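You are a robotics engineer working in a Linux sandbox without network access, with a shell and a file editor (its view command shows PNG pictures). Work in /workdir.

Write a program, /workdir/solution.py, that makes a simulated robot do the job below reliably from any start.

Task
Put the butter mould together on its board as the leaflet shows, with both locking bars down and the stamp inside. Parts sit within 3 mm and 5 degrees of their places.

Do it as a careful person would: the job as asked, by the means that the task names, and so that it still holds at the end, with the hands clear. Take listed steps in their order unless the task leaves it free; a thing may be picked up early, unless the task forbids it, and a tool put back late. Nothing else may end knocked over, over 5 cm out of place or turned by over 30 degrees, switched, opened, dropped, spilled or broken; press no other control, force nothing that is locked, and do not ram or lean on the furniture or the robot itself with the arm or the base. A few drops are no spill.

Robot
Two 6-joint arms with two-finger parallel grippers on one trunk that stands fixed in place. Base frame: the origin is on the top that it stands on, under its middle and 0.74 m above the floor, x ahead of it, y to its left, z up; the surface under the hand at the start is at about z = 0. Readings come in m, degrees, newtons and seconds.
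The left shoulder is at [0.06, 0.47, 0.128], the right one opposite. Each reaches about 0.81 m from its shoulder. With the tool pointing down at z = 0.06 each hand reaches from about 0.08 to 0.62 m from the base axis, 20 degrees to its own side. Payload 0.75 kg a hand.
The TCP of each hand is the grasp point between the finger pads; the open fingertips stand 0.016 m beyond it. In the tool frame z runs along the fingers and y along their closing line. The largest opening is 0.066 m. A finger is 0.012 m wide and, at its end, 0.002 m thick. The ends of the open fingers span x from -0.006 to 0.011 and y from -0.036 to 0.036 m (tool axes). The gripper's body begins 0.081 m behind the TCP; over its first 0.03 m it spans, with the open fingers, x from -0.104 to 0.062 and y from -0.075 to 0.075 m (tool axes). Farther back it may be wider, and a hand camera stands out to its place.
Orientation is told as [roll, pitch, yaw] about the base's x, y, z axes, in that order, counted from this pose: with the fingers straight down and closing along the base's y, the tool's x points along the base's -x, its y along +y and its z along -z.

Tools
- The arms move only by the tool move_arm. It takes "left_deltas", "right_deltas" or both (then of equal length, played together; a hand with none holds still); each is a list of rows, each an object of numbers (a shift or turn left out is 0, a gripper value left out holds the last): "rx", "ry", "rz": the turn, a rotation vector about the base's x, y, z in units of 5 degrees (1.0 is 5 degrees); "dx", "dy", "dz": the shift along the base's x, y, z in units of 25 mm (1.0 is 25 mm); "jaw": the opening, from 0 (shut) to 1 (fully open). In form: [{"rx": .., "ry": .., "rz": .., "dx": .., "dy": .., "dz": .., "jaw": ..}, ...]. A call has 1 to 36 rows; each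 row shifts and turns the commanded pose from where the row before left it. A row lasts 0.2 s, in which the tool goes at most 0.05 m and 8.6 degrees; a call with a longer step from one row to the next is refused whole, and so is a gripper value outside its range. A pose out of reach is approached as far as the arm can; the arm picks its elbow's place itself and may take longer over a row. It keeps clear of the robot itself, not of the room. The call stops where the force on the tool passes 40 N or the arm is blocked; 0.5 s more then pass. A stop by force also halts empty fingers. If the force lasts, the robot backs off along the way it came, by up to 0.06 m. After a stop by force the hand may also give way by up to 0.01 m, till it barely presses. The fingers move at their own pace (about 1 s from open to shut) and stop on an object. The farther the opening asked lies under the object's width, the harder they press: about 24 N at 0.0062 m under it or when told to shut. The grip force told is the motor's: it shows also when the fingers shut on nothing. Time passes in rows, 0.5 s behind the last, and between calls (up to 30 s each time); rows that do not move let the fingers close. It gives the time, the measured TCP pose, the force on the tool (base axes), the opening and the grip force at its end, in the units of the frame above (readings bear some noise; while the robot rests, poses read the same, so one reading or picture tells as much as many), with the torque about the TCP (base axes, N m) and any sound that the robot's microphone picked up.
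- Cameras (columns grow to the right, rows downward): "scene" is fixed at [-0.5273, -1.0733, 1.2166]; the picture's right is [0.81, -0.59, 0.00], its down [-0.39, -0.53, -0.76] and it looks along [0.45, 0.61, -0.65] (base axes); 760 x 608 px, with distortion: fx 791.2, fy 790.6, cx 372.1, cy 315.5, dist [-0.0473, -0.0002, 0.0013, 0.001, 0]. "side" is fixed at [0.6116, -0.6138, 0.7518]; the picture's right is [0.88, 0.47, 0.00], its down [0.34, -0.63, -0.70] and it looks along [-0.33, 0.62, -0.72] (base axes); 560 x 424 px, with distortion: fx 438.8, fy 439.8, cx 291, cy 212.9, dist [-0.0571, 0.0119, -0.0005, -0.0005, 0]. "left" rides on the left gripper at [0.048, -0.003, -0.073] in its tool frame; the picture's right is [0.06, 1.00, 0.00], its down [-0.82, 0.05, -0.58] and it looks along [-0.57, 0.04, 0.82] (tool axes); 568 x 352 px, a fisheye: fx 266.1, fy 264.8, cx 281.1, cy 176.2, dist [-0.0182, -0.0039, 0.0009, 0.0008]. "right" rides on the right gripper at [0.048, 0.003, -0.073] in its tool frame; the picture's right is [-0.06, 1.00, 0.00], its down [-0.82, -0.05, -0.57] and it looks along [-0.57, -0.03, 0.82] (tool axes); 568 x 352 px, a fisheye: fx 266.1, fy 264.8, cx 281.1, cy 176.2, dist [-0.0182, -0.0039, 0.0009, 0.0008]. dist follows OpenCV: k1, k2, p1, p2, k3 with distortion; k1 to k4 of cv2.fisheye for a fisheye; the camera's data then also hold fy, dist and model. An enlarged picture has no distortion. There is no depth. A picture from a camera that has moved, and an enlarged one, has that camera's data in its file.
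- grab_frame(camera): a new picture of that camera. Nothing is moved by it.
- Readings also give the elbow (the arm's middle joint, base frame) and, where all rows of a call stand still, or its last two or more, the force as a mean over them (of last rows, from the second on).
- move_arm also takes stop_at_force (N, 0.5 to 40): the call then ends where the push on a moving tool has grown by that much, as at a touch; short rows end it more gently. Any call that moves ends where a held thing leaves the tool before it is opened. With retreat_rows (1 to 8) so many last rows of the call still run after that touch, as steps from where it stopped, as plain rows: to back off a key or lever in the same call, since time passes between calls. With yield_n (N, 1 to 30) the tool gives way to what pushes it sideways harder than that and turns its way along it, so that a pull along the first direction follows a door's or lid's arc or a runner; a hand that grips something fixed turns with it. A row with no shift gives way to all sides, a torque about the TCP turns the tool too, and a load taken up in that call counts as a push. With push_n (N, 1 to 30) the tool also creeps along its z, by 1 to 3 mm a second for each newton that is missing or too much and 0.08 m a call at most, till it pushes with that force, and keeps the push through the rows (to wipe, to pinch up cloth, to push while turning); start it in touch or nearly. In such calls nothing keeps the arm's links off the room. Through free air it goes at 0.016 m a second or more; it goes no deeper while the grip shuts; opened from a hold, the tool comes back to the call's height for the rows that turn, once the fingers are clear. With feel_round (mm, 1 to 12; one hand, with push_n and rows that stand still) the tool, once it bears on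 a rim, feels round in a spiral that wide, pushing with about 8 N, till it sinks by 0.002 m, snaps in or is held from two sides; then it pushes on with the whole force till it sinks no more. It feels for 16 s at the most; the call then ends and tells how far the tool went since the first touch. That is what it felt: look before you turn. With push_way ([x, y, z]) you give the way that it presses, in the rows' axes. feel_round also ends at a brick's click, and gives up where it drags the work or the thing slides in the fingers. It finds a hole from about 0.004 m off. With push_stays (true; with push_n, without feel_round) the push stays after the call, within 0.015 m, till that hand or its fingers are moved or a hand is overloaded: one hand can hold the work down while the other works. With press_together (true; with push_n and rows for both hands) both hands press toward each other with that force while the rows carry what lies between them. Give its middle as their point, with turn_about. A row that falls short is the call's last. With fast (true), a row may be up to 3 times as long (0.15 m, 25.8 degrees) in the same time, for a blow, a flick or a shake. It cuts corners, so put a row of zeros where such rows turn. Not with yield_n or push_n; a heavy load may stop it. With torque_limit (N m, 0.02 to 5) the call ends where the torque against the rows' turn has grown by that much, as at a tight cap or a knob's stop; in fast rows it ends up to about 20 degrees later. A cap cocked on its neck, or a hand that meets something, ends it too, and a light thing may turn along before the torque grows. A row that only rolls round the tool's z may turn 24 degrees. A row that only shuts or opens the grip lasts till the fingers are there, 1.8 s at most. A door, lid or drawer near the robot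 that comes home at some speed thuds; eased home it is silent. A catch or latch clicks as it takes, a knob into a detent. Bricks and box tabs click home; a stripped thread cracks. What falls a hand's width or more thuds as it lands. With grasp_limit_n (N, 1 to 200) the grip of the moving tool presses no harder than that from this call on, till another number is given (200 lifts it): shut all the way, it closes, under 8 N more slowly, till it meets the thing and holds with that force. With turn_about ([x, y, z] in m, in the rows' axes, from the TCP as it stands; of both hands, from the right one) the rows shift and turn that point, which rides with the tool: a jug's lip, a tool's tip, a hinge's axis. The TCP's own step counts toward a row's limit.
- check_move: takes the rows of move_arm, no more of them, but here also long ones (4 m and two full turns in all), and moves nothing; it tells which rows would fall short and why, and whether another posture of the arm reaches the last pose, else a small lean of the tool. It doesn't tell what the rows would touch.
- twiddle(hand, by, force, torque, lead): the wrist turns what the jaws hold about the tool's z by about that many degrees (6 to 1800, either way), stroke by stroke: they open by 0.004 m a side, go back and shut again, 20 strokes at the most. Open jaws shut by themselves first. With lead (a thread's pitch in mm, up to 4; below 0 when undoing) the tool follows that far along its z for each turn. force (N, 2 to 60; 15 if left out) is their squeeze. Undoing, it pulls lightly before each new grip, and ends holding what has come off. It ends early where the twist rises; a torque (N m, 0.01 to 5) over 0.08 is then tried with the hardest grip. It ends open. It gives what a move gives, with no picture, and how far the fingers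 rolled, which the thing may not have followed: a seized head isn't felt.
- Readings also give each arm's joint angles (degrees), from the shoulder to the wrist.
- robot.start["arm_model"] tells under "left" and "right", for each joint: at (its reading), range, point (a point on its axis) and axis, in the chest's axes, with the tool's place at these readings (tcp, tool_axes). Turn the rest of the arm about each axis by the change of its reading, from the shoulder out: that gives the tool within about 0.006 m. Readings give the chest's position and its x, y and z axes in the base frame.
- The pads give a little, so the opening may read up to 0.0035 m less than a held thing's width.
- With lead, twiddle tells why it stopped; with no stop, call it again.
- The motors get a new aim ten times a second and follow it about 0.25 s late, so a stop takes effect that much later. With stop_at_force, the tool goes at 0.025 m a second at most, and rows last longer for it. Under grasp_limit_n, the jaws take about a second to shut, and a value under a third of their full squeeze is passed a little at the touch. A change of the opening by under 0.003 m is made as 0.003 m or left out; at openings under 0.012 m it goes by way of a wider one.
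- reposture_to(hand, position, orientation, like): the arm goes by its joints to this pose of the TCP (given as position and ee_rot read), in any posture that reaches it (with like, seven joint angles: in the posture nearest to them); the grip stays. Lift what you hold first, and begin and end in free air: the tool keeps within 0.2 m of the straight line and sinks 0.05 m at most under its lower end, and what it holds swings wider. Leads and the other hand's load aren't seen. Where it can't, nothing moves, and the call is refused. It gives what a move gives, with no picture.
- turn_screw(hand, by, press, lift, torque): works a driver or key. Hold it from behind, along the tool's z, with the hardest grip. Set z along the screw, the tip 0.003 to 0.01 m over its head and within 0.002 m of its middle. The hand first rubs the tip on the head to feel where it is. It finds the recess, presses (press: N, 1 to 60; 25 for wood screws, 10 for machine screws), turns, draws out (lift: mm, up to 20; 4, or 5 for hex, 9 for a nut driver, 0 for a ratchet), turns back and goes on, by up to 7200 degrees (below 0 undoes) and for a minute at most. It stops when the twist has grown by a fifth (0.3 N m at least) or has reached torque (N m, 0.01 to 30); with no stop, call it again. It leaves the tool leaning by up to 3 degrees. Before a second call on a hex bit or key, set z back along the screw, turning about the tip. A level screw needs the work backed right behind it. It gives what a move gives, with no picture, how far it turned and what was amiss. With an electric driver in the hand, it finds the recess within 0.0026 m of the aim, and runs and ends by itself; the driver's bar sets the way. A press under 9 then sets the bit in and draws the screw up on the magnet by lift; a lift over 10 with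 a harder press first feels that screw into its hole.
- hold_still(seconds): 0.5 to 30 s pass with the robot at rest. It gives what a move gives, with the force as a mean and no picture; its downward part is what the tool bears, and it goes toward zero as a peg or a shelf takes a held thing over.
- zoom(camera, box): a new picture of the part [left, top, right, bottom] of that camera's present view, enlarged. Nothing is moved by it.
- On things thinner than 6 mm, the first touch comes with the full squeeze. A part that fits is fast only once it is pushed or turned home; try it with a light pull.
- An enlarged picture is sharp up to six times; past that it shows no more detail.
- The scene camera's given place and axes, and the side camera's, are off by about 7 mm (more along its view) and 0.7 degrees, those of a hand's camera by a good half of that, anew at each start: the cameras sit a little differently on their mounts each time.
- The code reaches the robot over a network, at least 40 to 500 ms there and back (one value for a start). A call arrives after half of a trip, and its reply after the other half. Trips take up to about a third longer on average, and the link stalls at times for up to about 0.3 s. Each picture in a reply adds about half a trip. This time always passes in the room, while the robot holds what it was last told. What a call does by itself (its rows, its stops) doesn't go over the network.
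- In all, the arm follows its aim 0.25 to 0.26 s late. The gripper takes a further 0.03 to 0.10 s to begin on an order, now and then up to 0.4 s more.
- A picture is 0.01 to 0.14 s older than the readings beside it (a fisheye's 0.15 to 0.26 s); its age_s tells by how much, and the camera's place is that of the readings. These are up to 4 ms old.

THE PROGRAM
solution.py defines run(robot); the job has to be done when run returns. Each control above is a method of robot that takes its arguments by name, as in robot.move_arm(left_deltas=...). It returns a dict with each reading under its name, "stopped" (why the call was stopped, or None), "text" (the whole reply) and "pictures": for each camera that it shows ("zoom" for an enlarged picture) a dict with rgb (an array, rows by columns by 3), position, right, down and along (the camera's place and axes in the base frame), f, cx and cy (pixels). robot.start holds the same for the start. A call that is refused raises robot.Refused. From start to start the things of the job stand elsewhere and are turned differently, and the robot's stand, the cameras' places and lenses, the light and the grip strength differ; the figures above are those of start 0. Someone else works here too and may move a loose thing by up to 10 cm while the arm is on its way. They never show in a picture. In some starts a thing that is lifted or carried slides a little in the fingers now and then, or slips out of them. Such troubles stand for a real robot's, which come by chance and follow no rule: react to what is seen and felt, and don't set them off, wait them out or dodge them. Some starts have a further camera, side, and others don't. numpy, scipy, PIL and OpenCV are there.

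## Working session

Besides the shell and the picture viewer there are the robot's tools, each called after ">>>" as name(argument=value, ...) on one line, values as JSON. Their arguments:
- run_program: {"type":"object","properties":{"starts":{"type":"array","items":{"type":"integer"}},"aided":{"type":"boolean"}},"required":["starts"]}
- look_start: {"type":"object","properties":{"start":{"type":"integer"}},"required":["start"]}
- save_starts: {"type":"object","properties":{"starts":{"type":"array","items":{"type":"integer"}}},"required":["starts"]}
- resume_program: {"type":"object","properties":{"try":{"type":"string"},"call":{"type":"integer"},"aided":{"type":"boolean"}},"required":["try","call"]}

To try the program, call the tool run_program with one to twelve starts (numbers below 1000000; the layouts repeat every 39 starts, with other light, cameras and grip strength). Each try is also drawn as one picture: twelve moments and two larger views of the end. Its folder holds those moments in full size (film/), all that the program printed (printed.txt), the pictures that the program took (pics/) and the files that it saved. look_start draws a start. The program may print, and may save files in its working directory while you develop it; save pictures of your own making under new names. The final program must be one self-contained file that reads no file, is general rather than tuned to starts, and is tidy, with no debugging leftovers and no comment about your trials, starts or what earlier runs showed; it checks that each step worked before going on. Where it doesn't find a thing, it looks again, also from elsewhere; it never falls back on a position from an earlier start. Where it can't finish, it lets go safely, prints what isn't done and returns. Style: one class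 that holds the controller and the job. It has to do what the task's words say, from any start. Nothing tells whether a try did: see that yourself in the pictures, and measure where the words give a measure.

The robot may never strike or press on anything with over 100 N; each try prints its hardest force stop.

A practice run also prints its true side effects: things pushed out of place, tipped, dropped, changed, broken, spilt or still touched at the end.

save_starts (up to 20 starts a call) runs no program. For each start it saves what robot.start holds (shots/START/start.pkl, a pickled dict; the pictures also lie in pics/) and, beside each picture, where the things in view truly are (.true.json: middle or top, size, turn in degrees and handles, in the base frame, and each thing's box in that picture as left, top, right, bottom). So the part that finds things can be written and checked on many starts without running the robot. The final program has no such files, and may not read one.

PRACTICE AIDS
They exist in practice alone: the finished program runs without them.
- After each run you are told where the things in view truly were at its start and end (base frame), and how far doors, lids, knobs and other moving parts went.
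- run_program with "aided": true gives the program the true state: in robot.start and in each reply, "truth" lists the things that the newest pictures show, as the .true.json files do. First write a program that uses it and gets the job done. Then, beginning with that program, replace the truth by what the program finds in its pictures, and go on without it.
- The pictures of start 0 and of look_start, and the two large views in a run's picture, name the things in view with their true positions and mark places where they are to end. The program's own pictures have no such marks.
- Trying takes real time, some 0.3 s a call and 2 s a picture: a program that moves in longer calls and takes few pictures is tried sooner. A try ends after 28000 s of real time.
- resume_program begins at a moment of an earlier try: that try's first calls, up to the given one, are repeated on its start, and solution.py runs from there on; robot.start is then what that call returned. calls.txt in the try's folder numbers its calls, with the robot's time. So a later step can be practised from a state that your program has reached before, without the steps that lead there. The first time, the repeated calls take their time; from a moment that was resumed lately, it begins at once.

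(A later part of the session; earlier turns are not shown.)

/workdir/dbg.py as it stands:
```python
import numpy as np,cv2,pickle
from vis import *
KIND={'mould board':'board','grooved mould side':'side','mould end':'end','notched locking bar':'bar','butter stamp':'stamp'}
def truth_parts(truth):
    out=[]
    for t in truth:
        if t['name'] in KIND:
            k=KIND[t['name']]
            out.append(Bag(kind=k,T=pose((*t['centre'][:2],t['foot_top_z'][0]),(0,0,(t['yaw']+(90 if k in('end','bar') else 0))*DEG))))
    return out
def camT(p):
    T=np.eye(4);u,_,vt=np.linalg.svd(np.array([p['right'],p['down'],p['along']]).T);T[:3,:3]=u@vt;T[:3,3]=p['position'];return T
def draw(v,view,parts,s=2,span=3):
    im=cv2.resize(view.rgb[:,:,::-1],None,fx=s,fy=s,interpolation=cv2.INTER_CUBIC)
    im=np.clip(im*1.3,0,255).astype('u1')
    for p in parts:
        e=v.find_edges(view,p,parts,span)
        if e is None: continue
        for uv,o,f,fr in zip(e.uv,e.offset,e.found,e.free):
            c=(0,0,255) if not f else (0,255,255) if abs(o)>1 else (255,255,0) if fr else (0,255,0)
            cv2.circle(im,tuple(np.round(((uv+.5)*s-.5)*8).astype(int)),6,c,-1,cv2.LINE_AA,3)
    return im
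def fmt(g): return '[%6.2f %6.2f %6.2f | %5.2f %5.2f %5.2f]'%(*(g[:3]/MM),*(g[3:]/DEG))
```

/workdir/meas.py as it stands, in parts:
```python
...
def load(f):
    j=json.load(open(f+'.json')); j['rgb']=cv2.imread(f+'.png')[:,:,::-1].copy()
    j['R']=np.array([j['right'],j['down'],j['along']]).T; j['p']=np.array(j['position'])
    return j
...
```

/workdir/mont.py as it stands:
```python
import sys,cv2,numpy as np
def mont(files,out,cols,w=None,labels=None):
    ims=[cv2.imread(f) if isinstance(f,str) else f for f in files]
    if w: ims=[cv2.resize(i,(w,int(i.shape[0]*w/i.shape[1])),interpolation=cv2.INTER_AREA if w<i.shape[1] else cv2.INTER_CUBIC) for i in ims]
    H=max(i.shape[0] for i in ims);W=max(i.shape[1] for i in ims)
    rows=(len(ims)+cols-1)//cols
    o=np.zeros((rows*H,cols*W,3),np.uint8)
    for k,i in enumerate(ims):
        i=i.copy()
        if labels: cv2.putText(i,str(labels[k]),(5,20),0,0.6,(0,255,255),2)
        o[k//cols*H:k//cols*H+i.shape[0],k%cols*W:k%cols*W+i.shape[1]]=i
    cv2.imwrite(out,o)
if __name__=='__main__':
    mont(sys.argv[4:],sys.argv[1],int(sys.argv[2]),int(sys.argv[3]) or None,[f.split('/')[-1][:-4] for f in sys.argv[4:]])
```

View /workdir/start0/pics/000_scene.png

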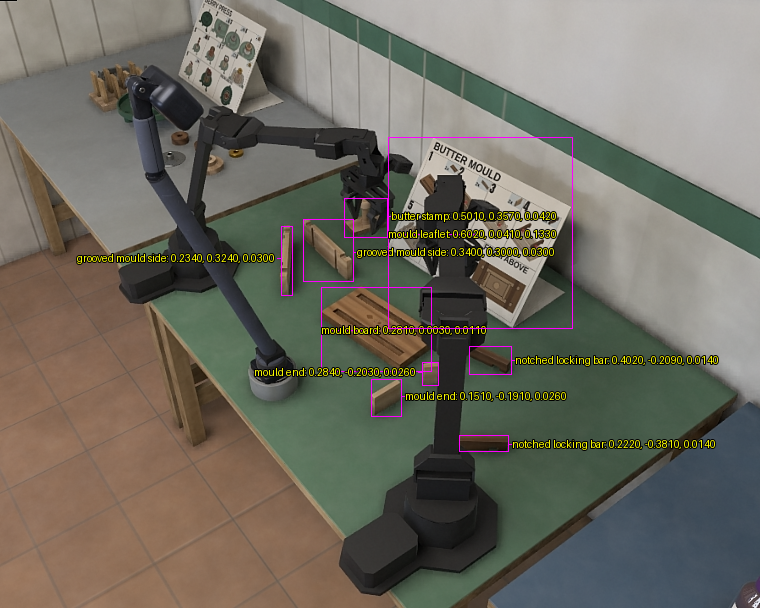

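View /workdir/lay0.png

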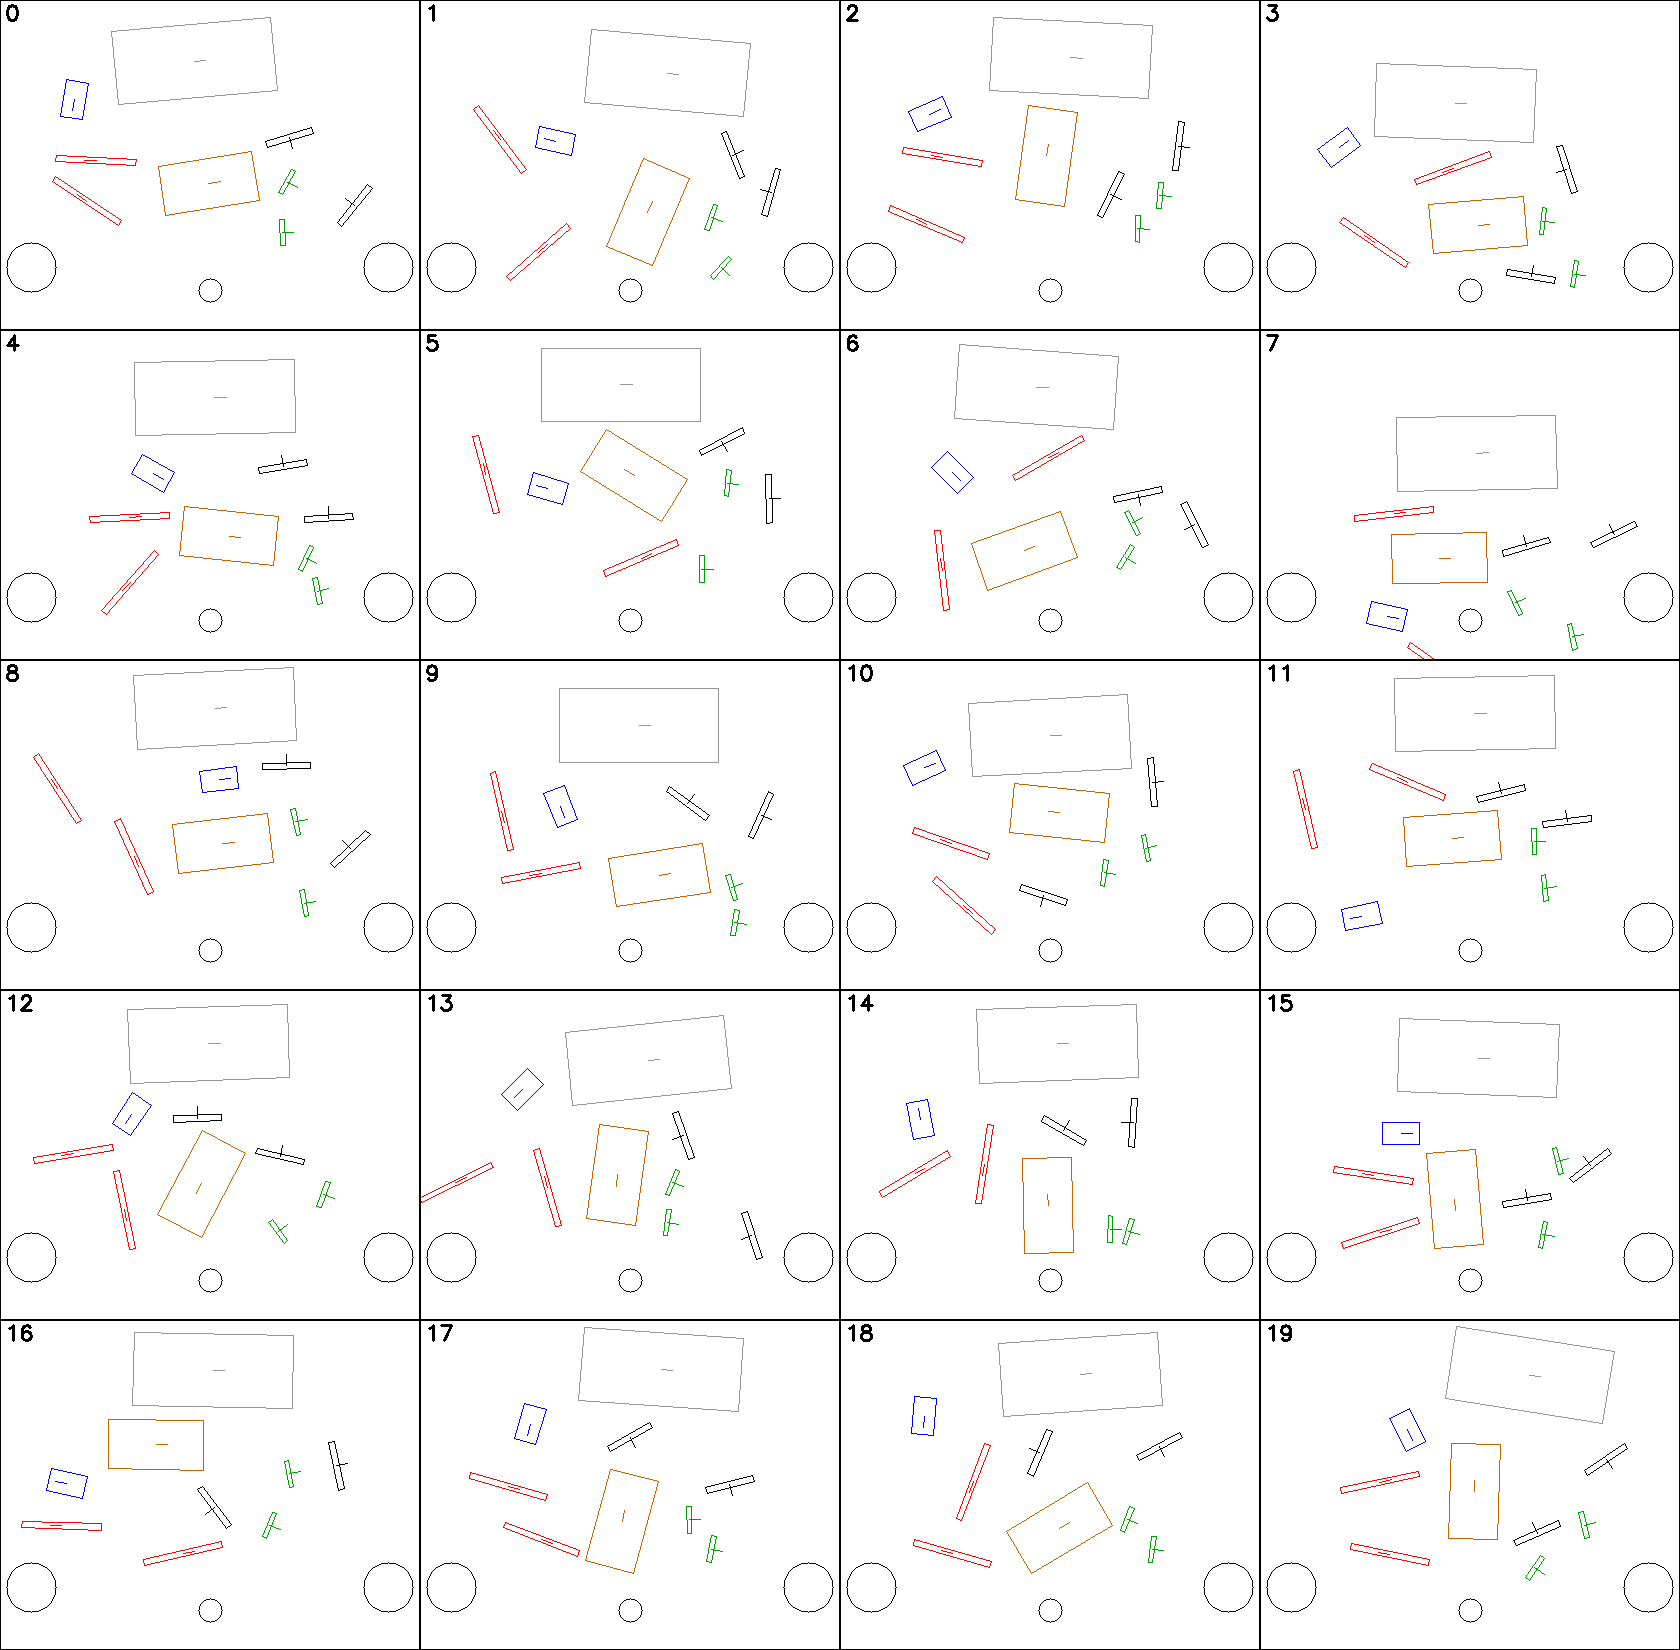

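View /workdir/lay1.png

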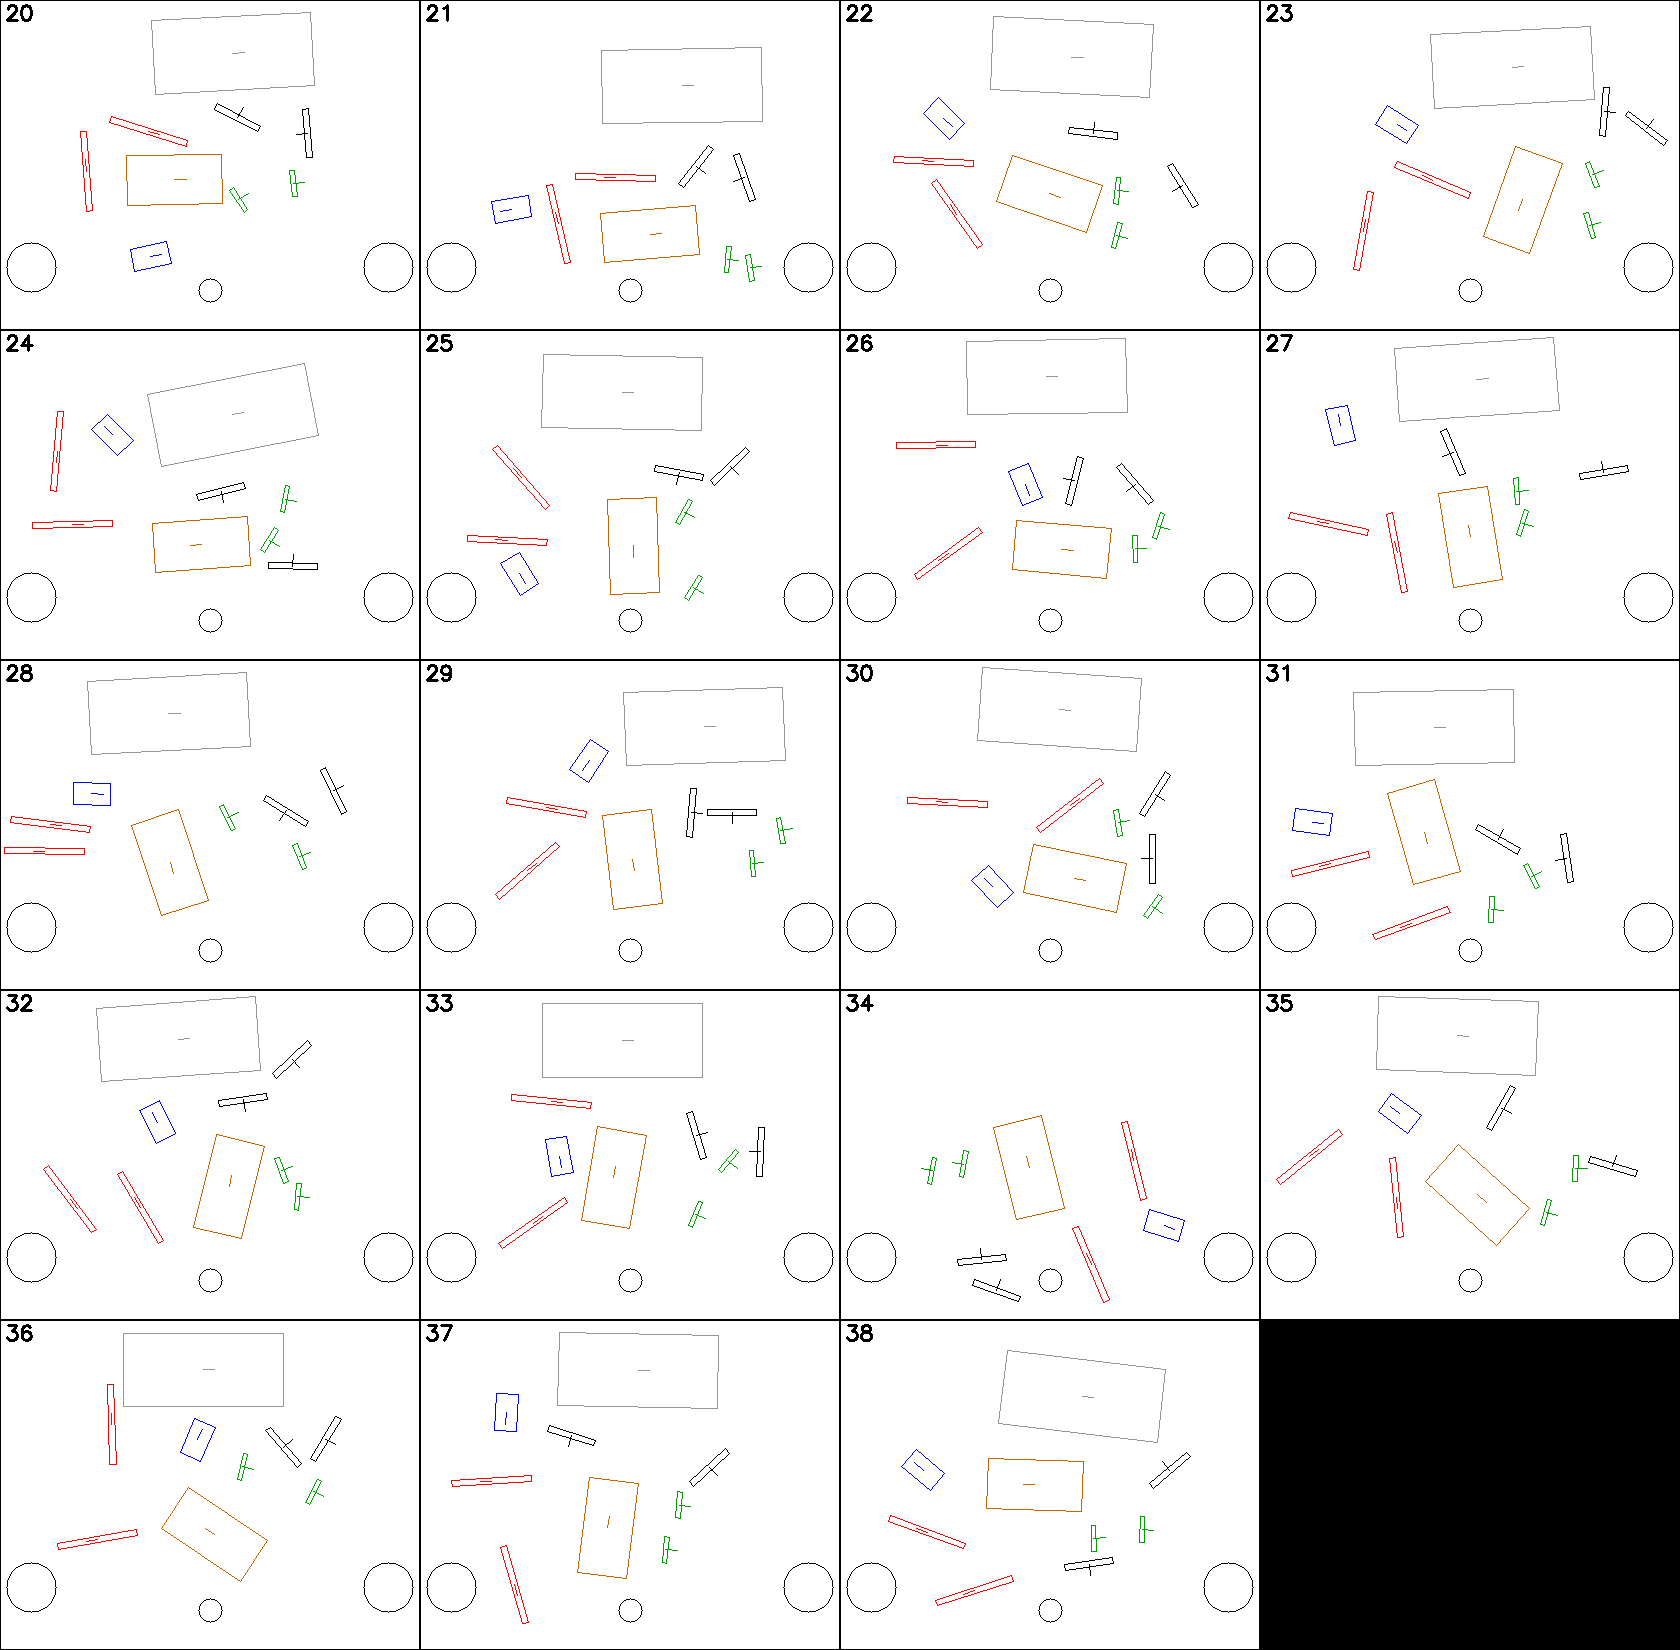

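```bash
cd /workdir && python3 mont.py m.png 4 380 $(for s in 0 1 2 3 4 5 7 34; do ls shots/$s/pics/*scene.png; ls shots/$s/pics/*side.png; done) && cat t7.py && cat t5.py | head -60
```

```text
from dbg import *
from mont import mont
L,truth,start=pickle.load(open('runs/006_start31/log.pkl','rb'))
v=V(); parts,eyes=pickle.load(open('fit31.pkl','rb'))
def rp(r,h): 
    T=np.eye(4);T[:3,:3]=Rotation.from_euler('xyz',r[h+'_ee_rot'],degrees=True).as_matrix();T=T@DOWN;T[:3,3]=r[h+'_position'];return T
ims=[]
def box(im,view,T,lo,hi,c):
    P=np.array(list(itertools.product(*zip(lo,hi))))*MM;uv=v.project(view,carry(T,P))[0].astype(int)
    for a in range(8):
        for b in(1,2,4):
            if not a&b: cv2.line(im,tuple(uv[a]),tuple(uv[a|b]),c,1)
for i in(12,18,21):
    view=v.make_view(L[i]['pic'],eyes['scene']);im=(255*(view.rgb[:,:,::-1]/255)**.6).astype('u1')
    T=rp(L[i]['r'],'left');T=pose((.0035,.0005,.005))@T;T[:3,:3]=Rotation.from_rotvec(np.array([1.5,-1.2,.6])*DEG).as_matrix()@T[:3,:3]
    box(im,view,T,(-30,-75,-111),(30,75,-78),(0,255,255));box(im,view,T,(-125,-25,-150),(-30,25,-85),(0,0,255));box(im,view,T,(-14,-62,-78),(20,62,-35),(0,255,0));box(im,view,T,(35,-12,-90),(62,12,-62),(255,255,0))
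    box(im,view,T,(-30,-35,-230),(30,35,-111),(255,0,255))
    ims.append(im)
for s,c in((0,'scene'),(21,'scene'),(36,'scene')):
    st=pickle.load(open(f'shots/{s}/start.pkl','rb'));p=st['pictures'][c];view=v.make_view(p,Bag(T=camT(p)));im=view.rgb[:,:,::-1].copy()
    for x,z,r in[(0,0,.045),(0,.045,.045),(0,.08,.03),(-.05,.2,.02),(-.1,.32,.02),(-.15,.44,.02),(-.2,.56,.02)]:
        a=np.linspace(0,7,40);uv=v.project(view,np.c_[x+r*np.cos(a),r*np.sin(a),z+0*a])[0].astype(int);cv2.polylines(im,[uv],True,(0,255,255))
    ims.append(im)
mont(ims,'m.png',3,660)
from dbg import *
from mont import mont
L,truth,start=pickle.load(open('runs/006_start31/log.pkl','rb'))
g=lambda i:(255*(L[i]['pic']['rgb'][:,:,::-1]/255)**.5).astype('u1')
mont([g(i) for i in(26,27,28,3,32,31)],'m.png',3)
for i in(26,27,28,3,32,31):print(i,[L[i]['pic'][k] for k in('f','cx','cy')])
```

View /workdir/m.png

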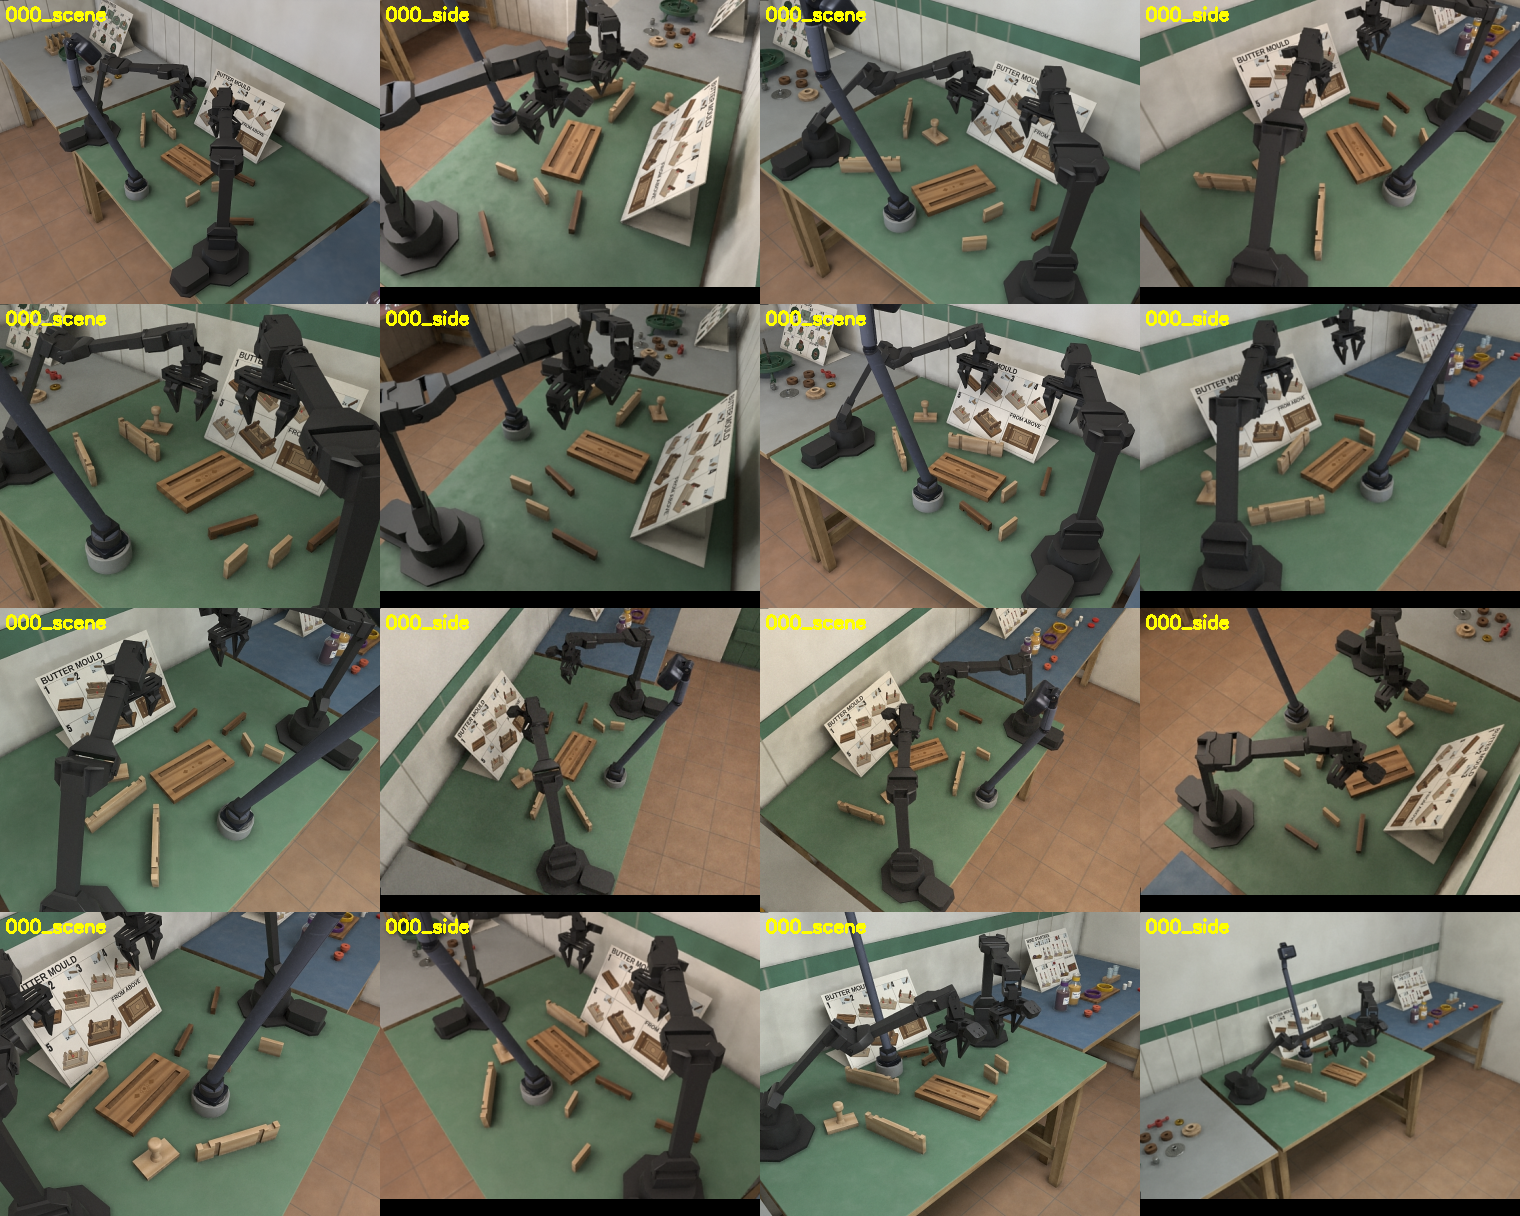

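```bash
cd /workdir && cat > t8.py <<'E'
from dbg import *
from mont import mont
L,truth,start=pickle.load(open('runs/006_start31/log.pkl','rb'))
for i,l in enumerate(L): print(i,l['cam'],l['box'],l['tag'],l['r']['left_position'],l['r']['left_ee_rot'],l['r']['left_grip_width'])
idx=[0,1,2,3,10,11,19,20,26,27,31,32]
mont([(255*(L[i]['pic']['rgb'][:,:,::-1]/255)**.7).astype('u1') for i in idx],'m.png',4,450,idx)
E
python3 t8.py | cut -c1-170; cat t4.py | head -50; cat t6.py
```

```text
0 left [0, 0, 568, 352] board [0.3092, 0.1276, 0.1559] [0.8, 0.0, 15.9] 0.066
1 left [100, 0, 468, 176] board [0.3092, 0.1276, 0.1559] [0.8, 0.0, 15.9] 0.066
2 left [120, 0, 448, 140] board [0.3092, 0.1276, 0.1559] [0.8, 0.0, 15.9] 0.066
3 left [140, 0, 430, 200] board [0.3092, 0.1276, 0.1559] [0.8, 0.0, 15.9] 0.066
4 left [180, 0, 390, 140] board [0.3092, 0.1276, 0.1559] [0.8, 0.0, 15.9] 0.066
5 scene [np.float64(306.71719741885164), np.float64(107.58237351453127), np.float64(560.6485703681439), np.float64(310.727471873965)] hand [0.3092, 0.1276, 0.1559] [0.8, 
6 side [np.float64(202.0105194619947), np.float64(131.54341198722005), np.float64(304.6408926849389), np.float64(213.64771056557538)] hand [0.3092, 0.1276, 0.1559] [0.8, 
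7 left [0, 0, 568, 352] board [0.311, 0.1248, 0.1297] [0.0, -0.3, 15.9] 0.066
8 left [120, 0, 448, 140] board [0.311, 0.1248, 0.1297] [0.0, -0.3, 15.9] 0.066
9 scene [np.float64(307.6637171892631), np.float64(119.97982937305147), np.float64(557.9190307569477), np.float64(320.1840802271992)] hand [0.311, 0.1248, 0.1297] [0.0, -
10 left [0, 0, 568, 352] board [0.3084, 0.1268, 0.1273] [0.6, -1.3, 59.8] 0.066
11 left [120, 0, 448, 140] board [0.3084, 0.1268, 0.1273] [0.6, -1.3, 59.8] 0.066
12 scene [np.float64(307.6637171892631), np.float64(119.97982937305147), np.float64(557.9190307569477), np.float64(320.1840802271992)] hand [0.3084, 0.1268, 0.1273] [0.6,
13 left [0, 0, 568, 352] board [0.3077, 0.1254, 0.1273] [-0.1, -2.0, 105.7] 0.066
14 left [120, 0, 448, 140] board [0.3077, 0.1254, 0.1273] [-0.1, -2.0, 105.7] 0.066
15 scene [np.float64(307.6637171892631), np.float64(119.97982937305147), np.float64(557.9190307569477), np.float64(320.1840802271992)] hand [0.3077, 0.1254, 0.1273] [-0.1
16 left [0, 0, 568, 352] board [0.3081, 0.122, 0.1241] [0.1, 0.8, -29.9] 0.066
17 left [120, 0, 448, 140] board [0.3081, 0.122, 0.1241] [0.1, 0.8, -29.9] 0.066
18 scene [np.float64(307.6637171892631), np.float64(119.97982937305147), np.float64(557.9190307569477), np.float64(320.1840802271992)] hand [0.3081, 0.122, 0.1241] [0.1, 
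19 left [0, 0, 568, 352] board [0.3079, 0.1228, 0.1236] [-0.9, 0.6, -73.8] 0.066
20 left [120, 0, 448, 140] board [0.3079, 0.1228, 0.1236] [-0.9, 0.6, -73.8] 0.066
21 scene [np.float64(307.6637171892631), np.float64(119.97982937305147), np.float64(557.9190307569477), np.float64(320.1840802271992)] hand [0.3079, 0.1228, 0.1236] [-0.9
22 left [0, 0, 568, 352] side [0.2014, 0.3018, 0.1321] [0.4, -0.4, 13.8] 0.066
23 left [120, 0, 448, 140] side [0.2014, 0.3018, 0.1321] [0.4, -0.4, 13.8] 0.066
24 left [0, 0, 568, 352] side [0.2258, 0.3683, 0.1325] [-0.1, -1.3, 103.6] 0.066
25 left [120, 0, 448, 140] side [0.2258, 0.3683, 0.1325] [-0.1, -1.3, 103.6] 0.066
26 left [180, 60, 390, 200] jaw [0.2254, 0.3688, 0.1324] [0.0, -1.4, 103.6] 0.033
27 left [180, 60, 390, 200] jaw [0.2251, 0.3692, 0.1328] [-0.1, -1.2, 103.7] 0.0
28 left [180, 60, 390, 200] jaw [0.225, 0.3693, 0.1325] [-0.1, -1.2, 103.7] 0.066
29 right [0, 0, 568, 352] bar [0.2249, 0.3694, 0.1324] [-0.1, -1.3, 103.8] 0.066
30 right [120, 0, 448, 140] bar [0.2249, 0.3694, 0.1324] [-0.1, -1.3, 103.8] 0.066
31 right [0, 0, 568, 352] bar [0.2248, 0.3692, 0.1322] [-0.1, -1.3, 103.8] 0.066
32 right [120, 0, 448, 140] bar [0.2248, 0.3692, 0.1322] [-0.1, -1.3, 103.8] 0.066
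33 right [0, 0, 568, 352] bar [0.2248, 0.3692, 0.1321] [-0.1, -1.3, 103.8] 0.066
34 right [120, 0, 448, 140] bar [0.2248, 0.3692, 0.1321] [-0.1, -1.3, 103.8] 0.066
35 scene [np.float64(312.1806791005379), np.float64(218.95536541083553), np.float64(538.7947860297626), np.float64(400.2466509542153)] mould board [0.3487, 0.5008, 0.2483
36 side [np.float64(207.90936093751282), np.float64(174.25233314543866), np.float64(304.9099899762273), np.float64(251.85283637641024)] mould board [0.3487, 0.5008, 0.248
37 scene [np.float64(177.2976892132393), np.float64(278.70125959853897), np.float64(382.19375150742474), np.float64(442.6181094338873)] grooved mould side [0.3487, 0.5008
38 side [np.float64(155.2647813140263), np.float64(208.7284731093691), np.float64(241.62972981918713), np.float64(277.82043191349777)] grooved mould side [0.3487, 0.5008,
39 scene [np.float64(349.63267542281824), np.float64(426.003097143331), np.float64(423.0634031162932), np.float64(484.747679298111)] mould end [0.3487, 0.5008, 0.2483] [-
40 side [np.float64(233.94330197139465), np.float64(261.7853922860423), np.float64(263.5078104968099), np.float64(285.43699910637446)] mould end [0.3487, 0.5008, 0.2483] 
41 scene [np.float64(494.1656580277463), np.float64(461.95671109327765), np.float64(636.4746419579749), np.float64(575.8038982374605)] notched locking bar [0.3487, 0.5008
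42 side [np.float64(293.6322017298621), np.float64(263.9284804927652), np.float64(348.99325291741854), np.float64(308.2173214428103)] notched locking bar [0.3487, 0.5008,
43 scene [np.float64(205.82850933217918), np.float64(160.0155963214674), np.float64(383.98533900765193), np.float64(302.5410600618456)] grooved mould side [0.3487, 0.5008
44 side [np.float64(154.552107039703), np.float64(155.17487049912768), np.float64(233.74509909173054), np.float64(218.52926414074972)] grooved mould side [0.3487, 0.5008,
45 scene [np.float64(452.0655392887357), np.float64(449.3189803696273), np.float64(527.1162222284291), np.float64(509.35952672138205)] mould end [0.3487, 0.5008, 0.2483] 
46 side [np.float64(275.7178410781167), np.float64(264.18341900586046), np.float64(305.3840408282471), np.float64(287.9163788059648)] mould end [0.3487, 0.5008, 0.2483] [
47 scene [np.float64(436.23213637445383), np.float64(349.97229306658755), np.float64(563.9570564363679), np.float64(452.15222911611875)] notched locking bar [0.3487, 0.50
48 side [np.float64(265.5760800425567), np.float64(224.9255623849944), np.float64(317.8528134475417), np.float64(266.74694910898234)] notched locking bar [0.3487, 0.5008,
49 scene [np.float64(294.2443313426099), np.float64(153.0709445662965), np.float64(373.1254899131812), np.float64(216.1758714227536)] butter stamp [0.3487, 0.5008, 0.2483
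50 side [np.float64(190.0464958542051), np.float64(149.0254858963938), np.float64(225.5254078653747), np.float64(177.4086155053295)] butter stamp [0.3487, 0.5008, 0.2483]
51 scene [np.float64(391.2039871080195), np.float64(36.96310302607287), 760, np.float64(343.1469927902625)] mould leaflet [0.3487, 0.5008, 0.2483] [-0.7, 0.3, 0.0] 0.066
52 side [np.float64(234.0181774595811), np.float64(89.2813908389908), np.float64(395.1765311506398), np.float64(218.2080737918378)] mould leaflet [0.3487, 0.5008, 0.2483]
from dbg import *
import sys,glob
d=sorted(glob.glob('runs/*'))[-1] if len(sys.argv)<2 else sys.argv[1]
L,truth,start=pickle.load(open(d+'/log.pkl','rb'))
J=L[0];L=L[1:];h='left'
def vec(r): return np.r_[r[h+'_position'],np.delete(r[h+'_joint angles'],2)*DEG]
A=np.r_[J[:3]/.05e-3,np.eye(6)/(.035*DEG)];W=np.r_[[1/.05e-3]*3,[1/(.035*DEG)]*6]
Q=np.array([np.linalg.lstsq(A,(vec(l[2])-vec(L[0][2]))*W,rcond=None)[0]/DEG for l in L])
im=np.full((800,1500,3),255,'u1');cols=[(0,0,255),(0,150,0),(255,0,0),(0,150,200),(200,0,200),(0,0,0)]
for j in range(6):
    idx=[i for i,l in enumerate(L) if l[0]==j];o=np.array([250+500*(j%3),200+400*(j//3)])
    for g in np.arange(-1,1.01,.5):
        cv2.line(im,tuple(o+[int(g*200),-190]),tuple(o+[int(g*200),190]),(220,220,220));cv2.line(im,tuple(o+[-200,int(g*180)]),tuple(o+[200,int(g*180)]),(220,220,220))
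    for k in range(6):
        P=np.array([o+[L[i][1]*200,-(Q[i,k]-Q[idx[0],k])*180] for i in idx]).astype(int)
        cv2.polylines(im,[P],False,cols[k],2 if k==j else 1)
        if k==j:
            for p in P: cv2.circle(im,tuple(p),3,cols[k],-1)
cv2.imwrite('m.png',im)
from dbg import *
from scipy.optimize import least_squares
L,truth,start=pickle.load(open('runs/006_start31/log.pkl','rb'))
def rp(r,h): 
    T=np.eye(4);T[:3,:3]=Rotation.from_euler('xyz',r[h+'_ee_rot'],degrees=True).as_matrix();T=T@DOWN;T[:3,3]=r[h+'_position'];return T
for h in('left','right'):
    Ms=[];
    for s in range(39):
        st=pickle.load(open(f'shots/{s}/start.pkl','rb'));Ms.append(inv(rp(st,h))@camT(st['pictures'][h]))
    Ms=np.array(Ms);print(h,np.round(Ms.mean(0)[:3],4),np.round(Ms.std(0)[:3,3],5), np.round(Ms.std(0)[:3,2],4))
    for i in ((3,26,27,28) if h=='left' else (31,32)): print(np.round((inv(rp(L[i]['r'],h))@camT(L[i]['pic']))[:3,3],4))
    M=Ms.mean(0)
    pts={'left':[(3,.066,[(181,937-568),(184,970-568),(421,948-568),(412,978-568)]),(26,.033,[(219,297),(219,354),(420,306),(411,358)])],
         'right':[(32,.066,[(729-568,971-568),(736-568,999-568),(955-568,958-568),(950-568,987-568)])]}[h]
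    def res(x):
        r=[]
        for i,w,uv in pts:
            p=L[i]['pic'];P=np.array([[.006,-w/2,.016],[x[3],-w/2,.016],[.006,w/2,.016],[x[3],w/2,.016]])
            c=(P-M[:3,3]-x[:3])@M[:3,:3];r+=list((c[:,:2]/c[:,2:]*p['f']+[p['cx'],p['cy']]-uv).ravel())
        return r
    o=least_squares(res,[0,0,0,-.006]);print('offset',np.round(o.x*1000,1),np.round(o.fun,1))
    def ray(i,uv):
        p=L[i]['pic'];return M[:3,:3]@[(uv[0]-p['cx'])/p['f'],(uv[1]-p['cy'])/p['f'],1]
    c=M[:3,3]+o.x[:3]
    def ony(i,uv,y): d=ray(i,uv);return np.round((c+d*(y-c[1])/d[1])*1000,1)
    if h=='left':
        print('back edge',ony(3,(128,567),-.033),ony(3,(478,567),.033),ony(26,(174,567),-.0165),ony(26,(473,567),.0165))
        # outer front edge: planes through camera, relative to pad plane
        N=[];
        for i,w,sg,a,b in[(26,.033,-1,(214,296),(0,380)),(28,.066,-1,(1247-1136,291),(0,329)),(27,0,-1,(880-568,303),(682-568,426)),(3,.066,-1,(177,936-568),(0,985-568)),(3,.066,1,(426,948-568),(567,1008-568)),(26,.033,1,(428,307),(567,375))]:
            n=np.cross(ray(i,a),ray(i,b));n/=np.linalg.norm(n);cc=c-[0,sg*w/2,0];f=np.array([1,sg,1]);N.append(np.r_[n*f,-(n@cc)])
        N=np.array(N)
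        for z in(.016,0,-.015):
            x=np.linalg.lstsq(N[:,:2],-N[:,2]*z-N[:,3],rcond=None);print(z,np.round(x[0]*1000,1),np.round((N@np.r_[x[0],z,1])*1000,2))
```

View /workdir/m.png

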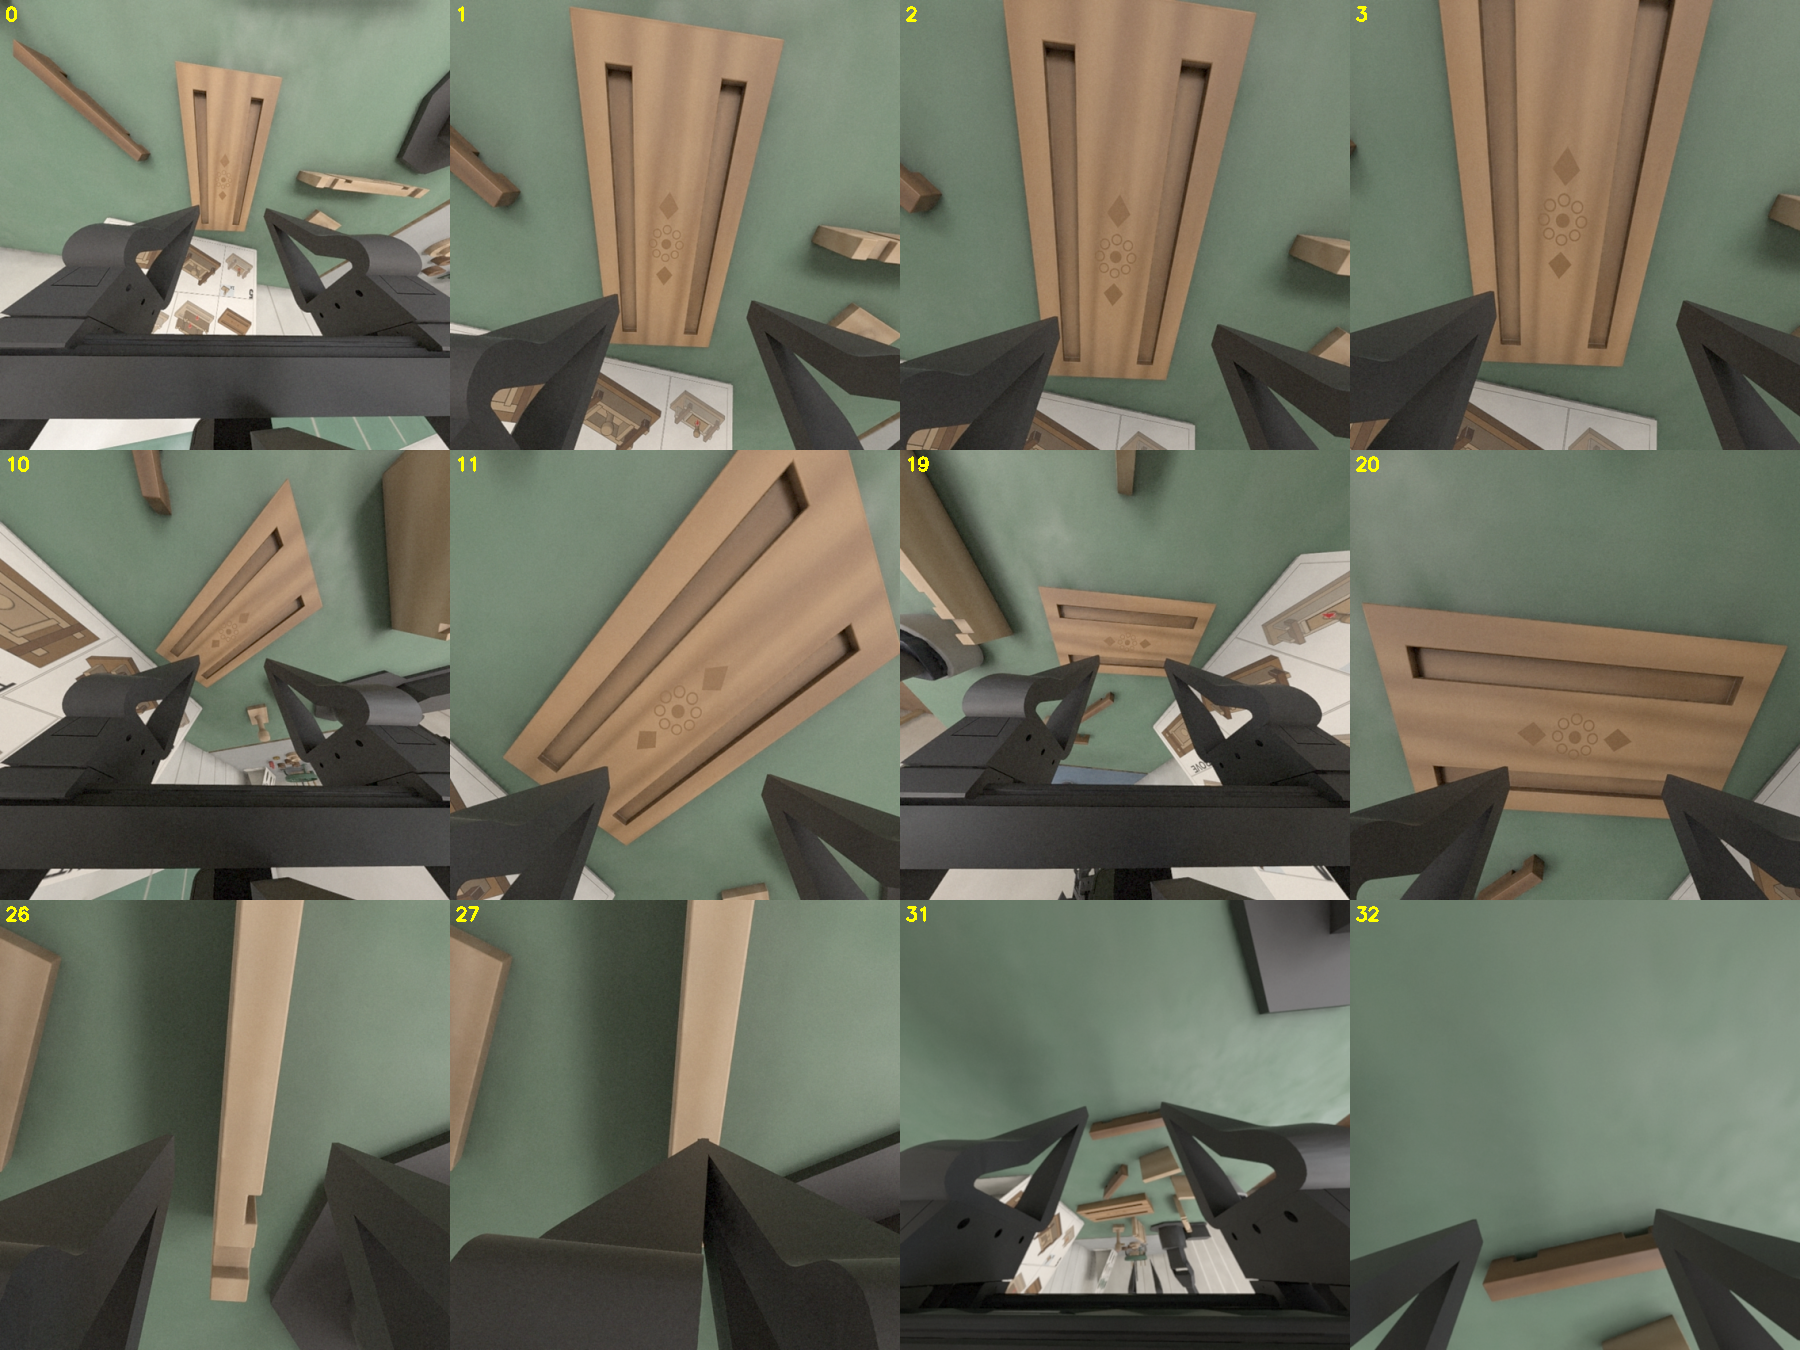

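```bash
cd /workdir && python3 t4.py runs/008_start0 && tail -32 solution.py && python3 -c "
import pickle
st=pickle.load(open('shots/0/start.pkl','rb'))
print(st['arm_model']['left']); print(st['arm_model']['right']); print([k for k in st]); print({k:v for k,v in st['pictures']['left'].items() if k!='rgb'})"
```

```text
    def at(s,cam,c,rad,tag=''):
        p=s.robot.start['pictures'][cam]; d=np.array(c)-p['position']; z=d@p['along']
        u=d@p['right']/z*p['f']+p['cx']; v=d@p['down']/z*p['f']+p['cy']; r=rad/z*p['f']
        Hh,W=p['rgb'].shape[:2]
        s.z(cam,[max(0,u-r),max(0,v-r*.8),min(W,u+r),min(Hh,v+r*.8)],tag)
    def save(s):
        pickle.dump((s.log,s.truth,{k:v for k,v in s.robot.start.items()}),open('log.pkl','wb'))
    def jac(s,h):
        m=s.robot.start['arm_model'][h]; q=np.radians(np.array(s.r[h+'_joint angles'])-m['at'])
        R=np.eye(3);t=np.zeros(3);A=[];P=[]
        for i in(0,1,3,4,5,6):
            a=np.array(m['axis'][i]);p=np.array(m['point'][i]);A.append(R@a);P.append(R@p+t)
            Q=Ro.from_rotvec(a*q[i]).as_matrix(); t=t+R@(p-Q@p); R=R@Q
        tcp=R@m['tcp']+t;A=np.array(A)
        return np.c_[np.cross(A,tcp-np.array(P)),A].T
    def tw(s,v): return s.row(v[:3],np.degrees(v[3:]))
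def run(robot):
    s=H(robot)
    try: go(s)
    finally: s.save()
def go(s):
    h='left'
    s.goto('right',[.3,-.4,.2],0)
    s.goto(h,[.281,.04,.16],-81)
    s.goto(h,[.281,.04,.09],-81,still=2)
    J=s.jac(h); s.log.append(J)
    for j in range(6):
        c=0
        for d in [1]*10+[-1]*20+[1]*16+[-6]:
            c+=d*.1
            s.rows(h,[s.tw(J[:,j]*np.radians(d*.1))],'')
            s.log.append((j,c,{k:v for k,v in s.r.items() if k!='pictures'}))
{'at': [52.06, 16.93, 0.0, 70.08, 0.06, 94.23, 51.55], 'range': [[-175.0, 175.0], [-104.0, 70.0], [0.0, 0.0], [2.0, 178.0], [-175.0, 175.0], [-105.0, 126.0], [-175.0, 175.0]], 'point': [[0.06, 0.47, -0.048], [0.06, 0.47, 0.0], [0.06, 0.47, 0.0], [0.1487, 0.3562, 0.2697], [0.2716, 0.1987, 0.2801], [0.333, 0.1199, 0.2854], [0.3315, 0.1216, 0.1806]], 'axis': [[0.0, 0.0, -1.0], [0.7886, 0.6149, 0.0], [0.0, 0.0, 0.0], [0.7886, 0.6149, 0.0], [-0.614, 0.7875, -0.0522], [0.7887, 0.6148, -0.001], [0.0141, -0.0164, 0.9998]], 'slides': [False, False, False, False, False, False, False], 'tcp': [0.3302, 0.1232, 0.0857], 'tool_axes': [[-0.9999, 0.008, 0.0134], [0.0082, 0.9998, 0.0163], [-0.0133, 0.0164, -0.9998]]}
{'at': [49.83, 4.82, 0.0, 77.76, 0.16, 98.45, 49.49], 'range': [[-175.0, 175.0], [-104.0, 70.0], [0.0, 0.0], [2.0, 178.0], [-175.0, 175.0], [-105.0, 126.0], [-175.0, 175.0]], 'point': [[0.06, -0.47, -0.048], [0.06, -0.47, 0.0], [0.06, -0.47, 0.0], [0.1145, -0.4054, 0.294], [0.2425, -0.2539, 0.3198], [0.3064, -0.1781, 0.3327], [0.305, -0.1793, 0.228]], 'axis': [[0.0, 0.0, 1.0], [-0.7641, 0.6451, 0.0], [0.0, 0.0, 0.0], [-0.7641, 0.6451, 0.0], [0.6397, 0.7577, 0.1292], [-0.7643, 0.6448, 0.0028], [-0.0137, -0.0119, -0.9998]], 'slides': [False, False, False, False, False, False, False], 'tcp': [0.3038, -0.1805, 0.133], 'tool_axes':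 [[-0.9999, -0.0054, 0.013], [-0.0055, 0.9999, -0.0118], [-0.0129, -0.0119, -0.9998]]}
['stopped', 'text', 't', 'left_position', 'left_ee_rot', 'left_wrist_force', 'left_torque', 'left_grip_width', 'left_grip_force', 'left_joint angles', 'left_elbow', 'right_position', 'right_ee_rot', 'right_wrist_force', 'right_torque', 'right_grip_width', 'right_grip_force', 'right_joint angles', 'right_elbow', 'chest position', 'chest axes', 'pictures', 'arm_model']
{'position': array([0.2829, 0.1196, 0.2878]), 'right': array([-0.0524,  0.9985,  0.0167]), 'down': array([0.8246, 0.0339, 0.5648]), 'along': array([ 0.5633,  0.0433, -0.8251]), 'f': 266.1, 'cx': 281.1, 'cy': 176.2, 'fy': 264.8, 'dist': array([-0.0182, -0.0039,  0.0009,  0.0008]), 'model': 'fisheye', 'age_s': 0.191}
```

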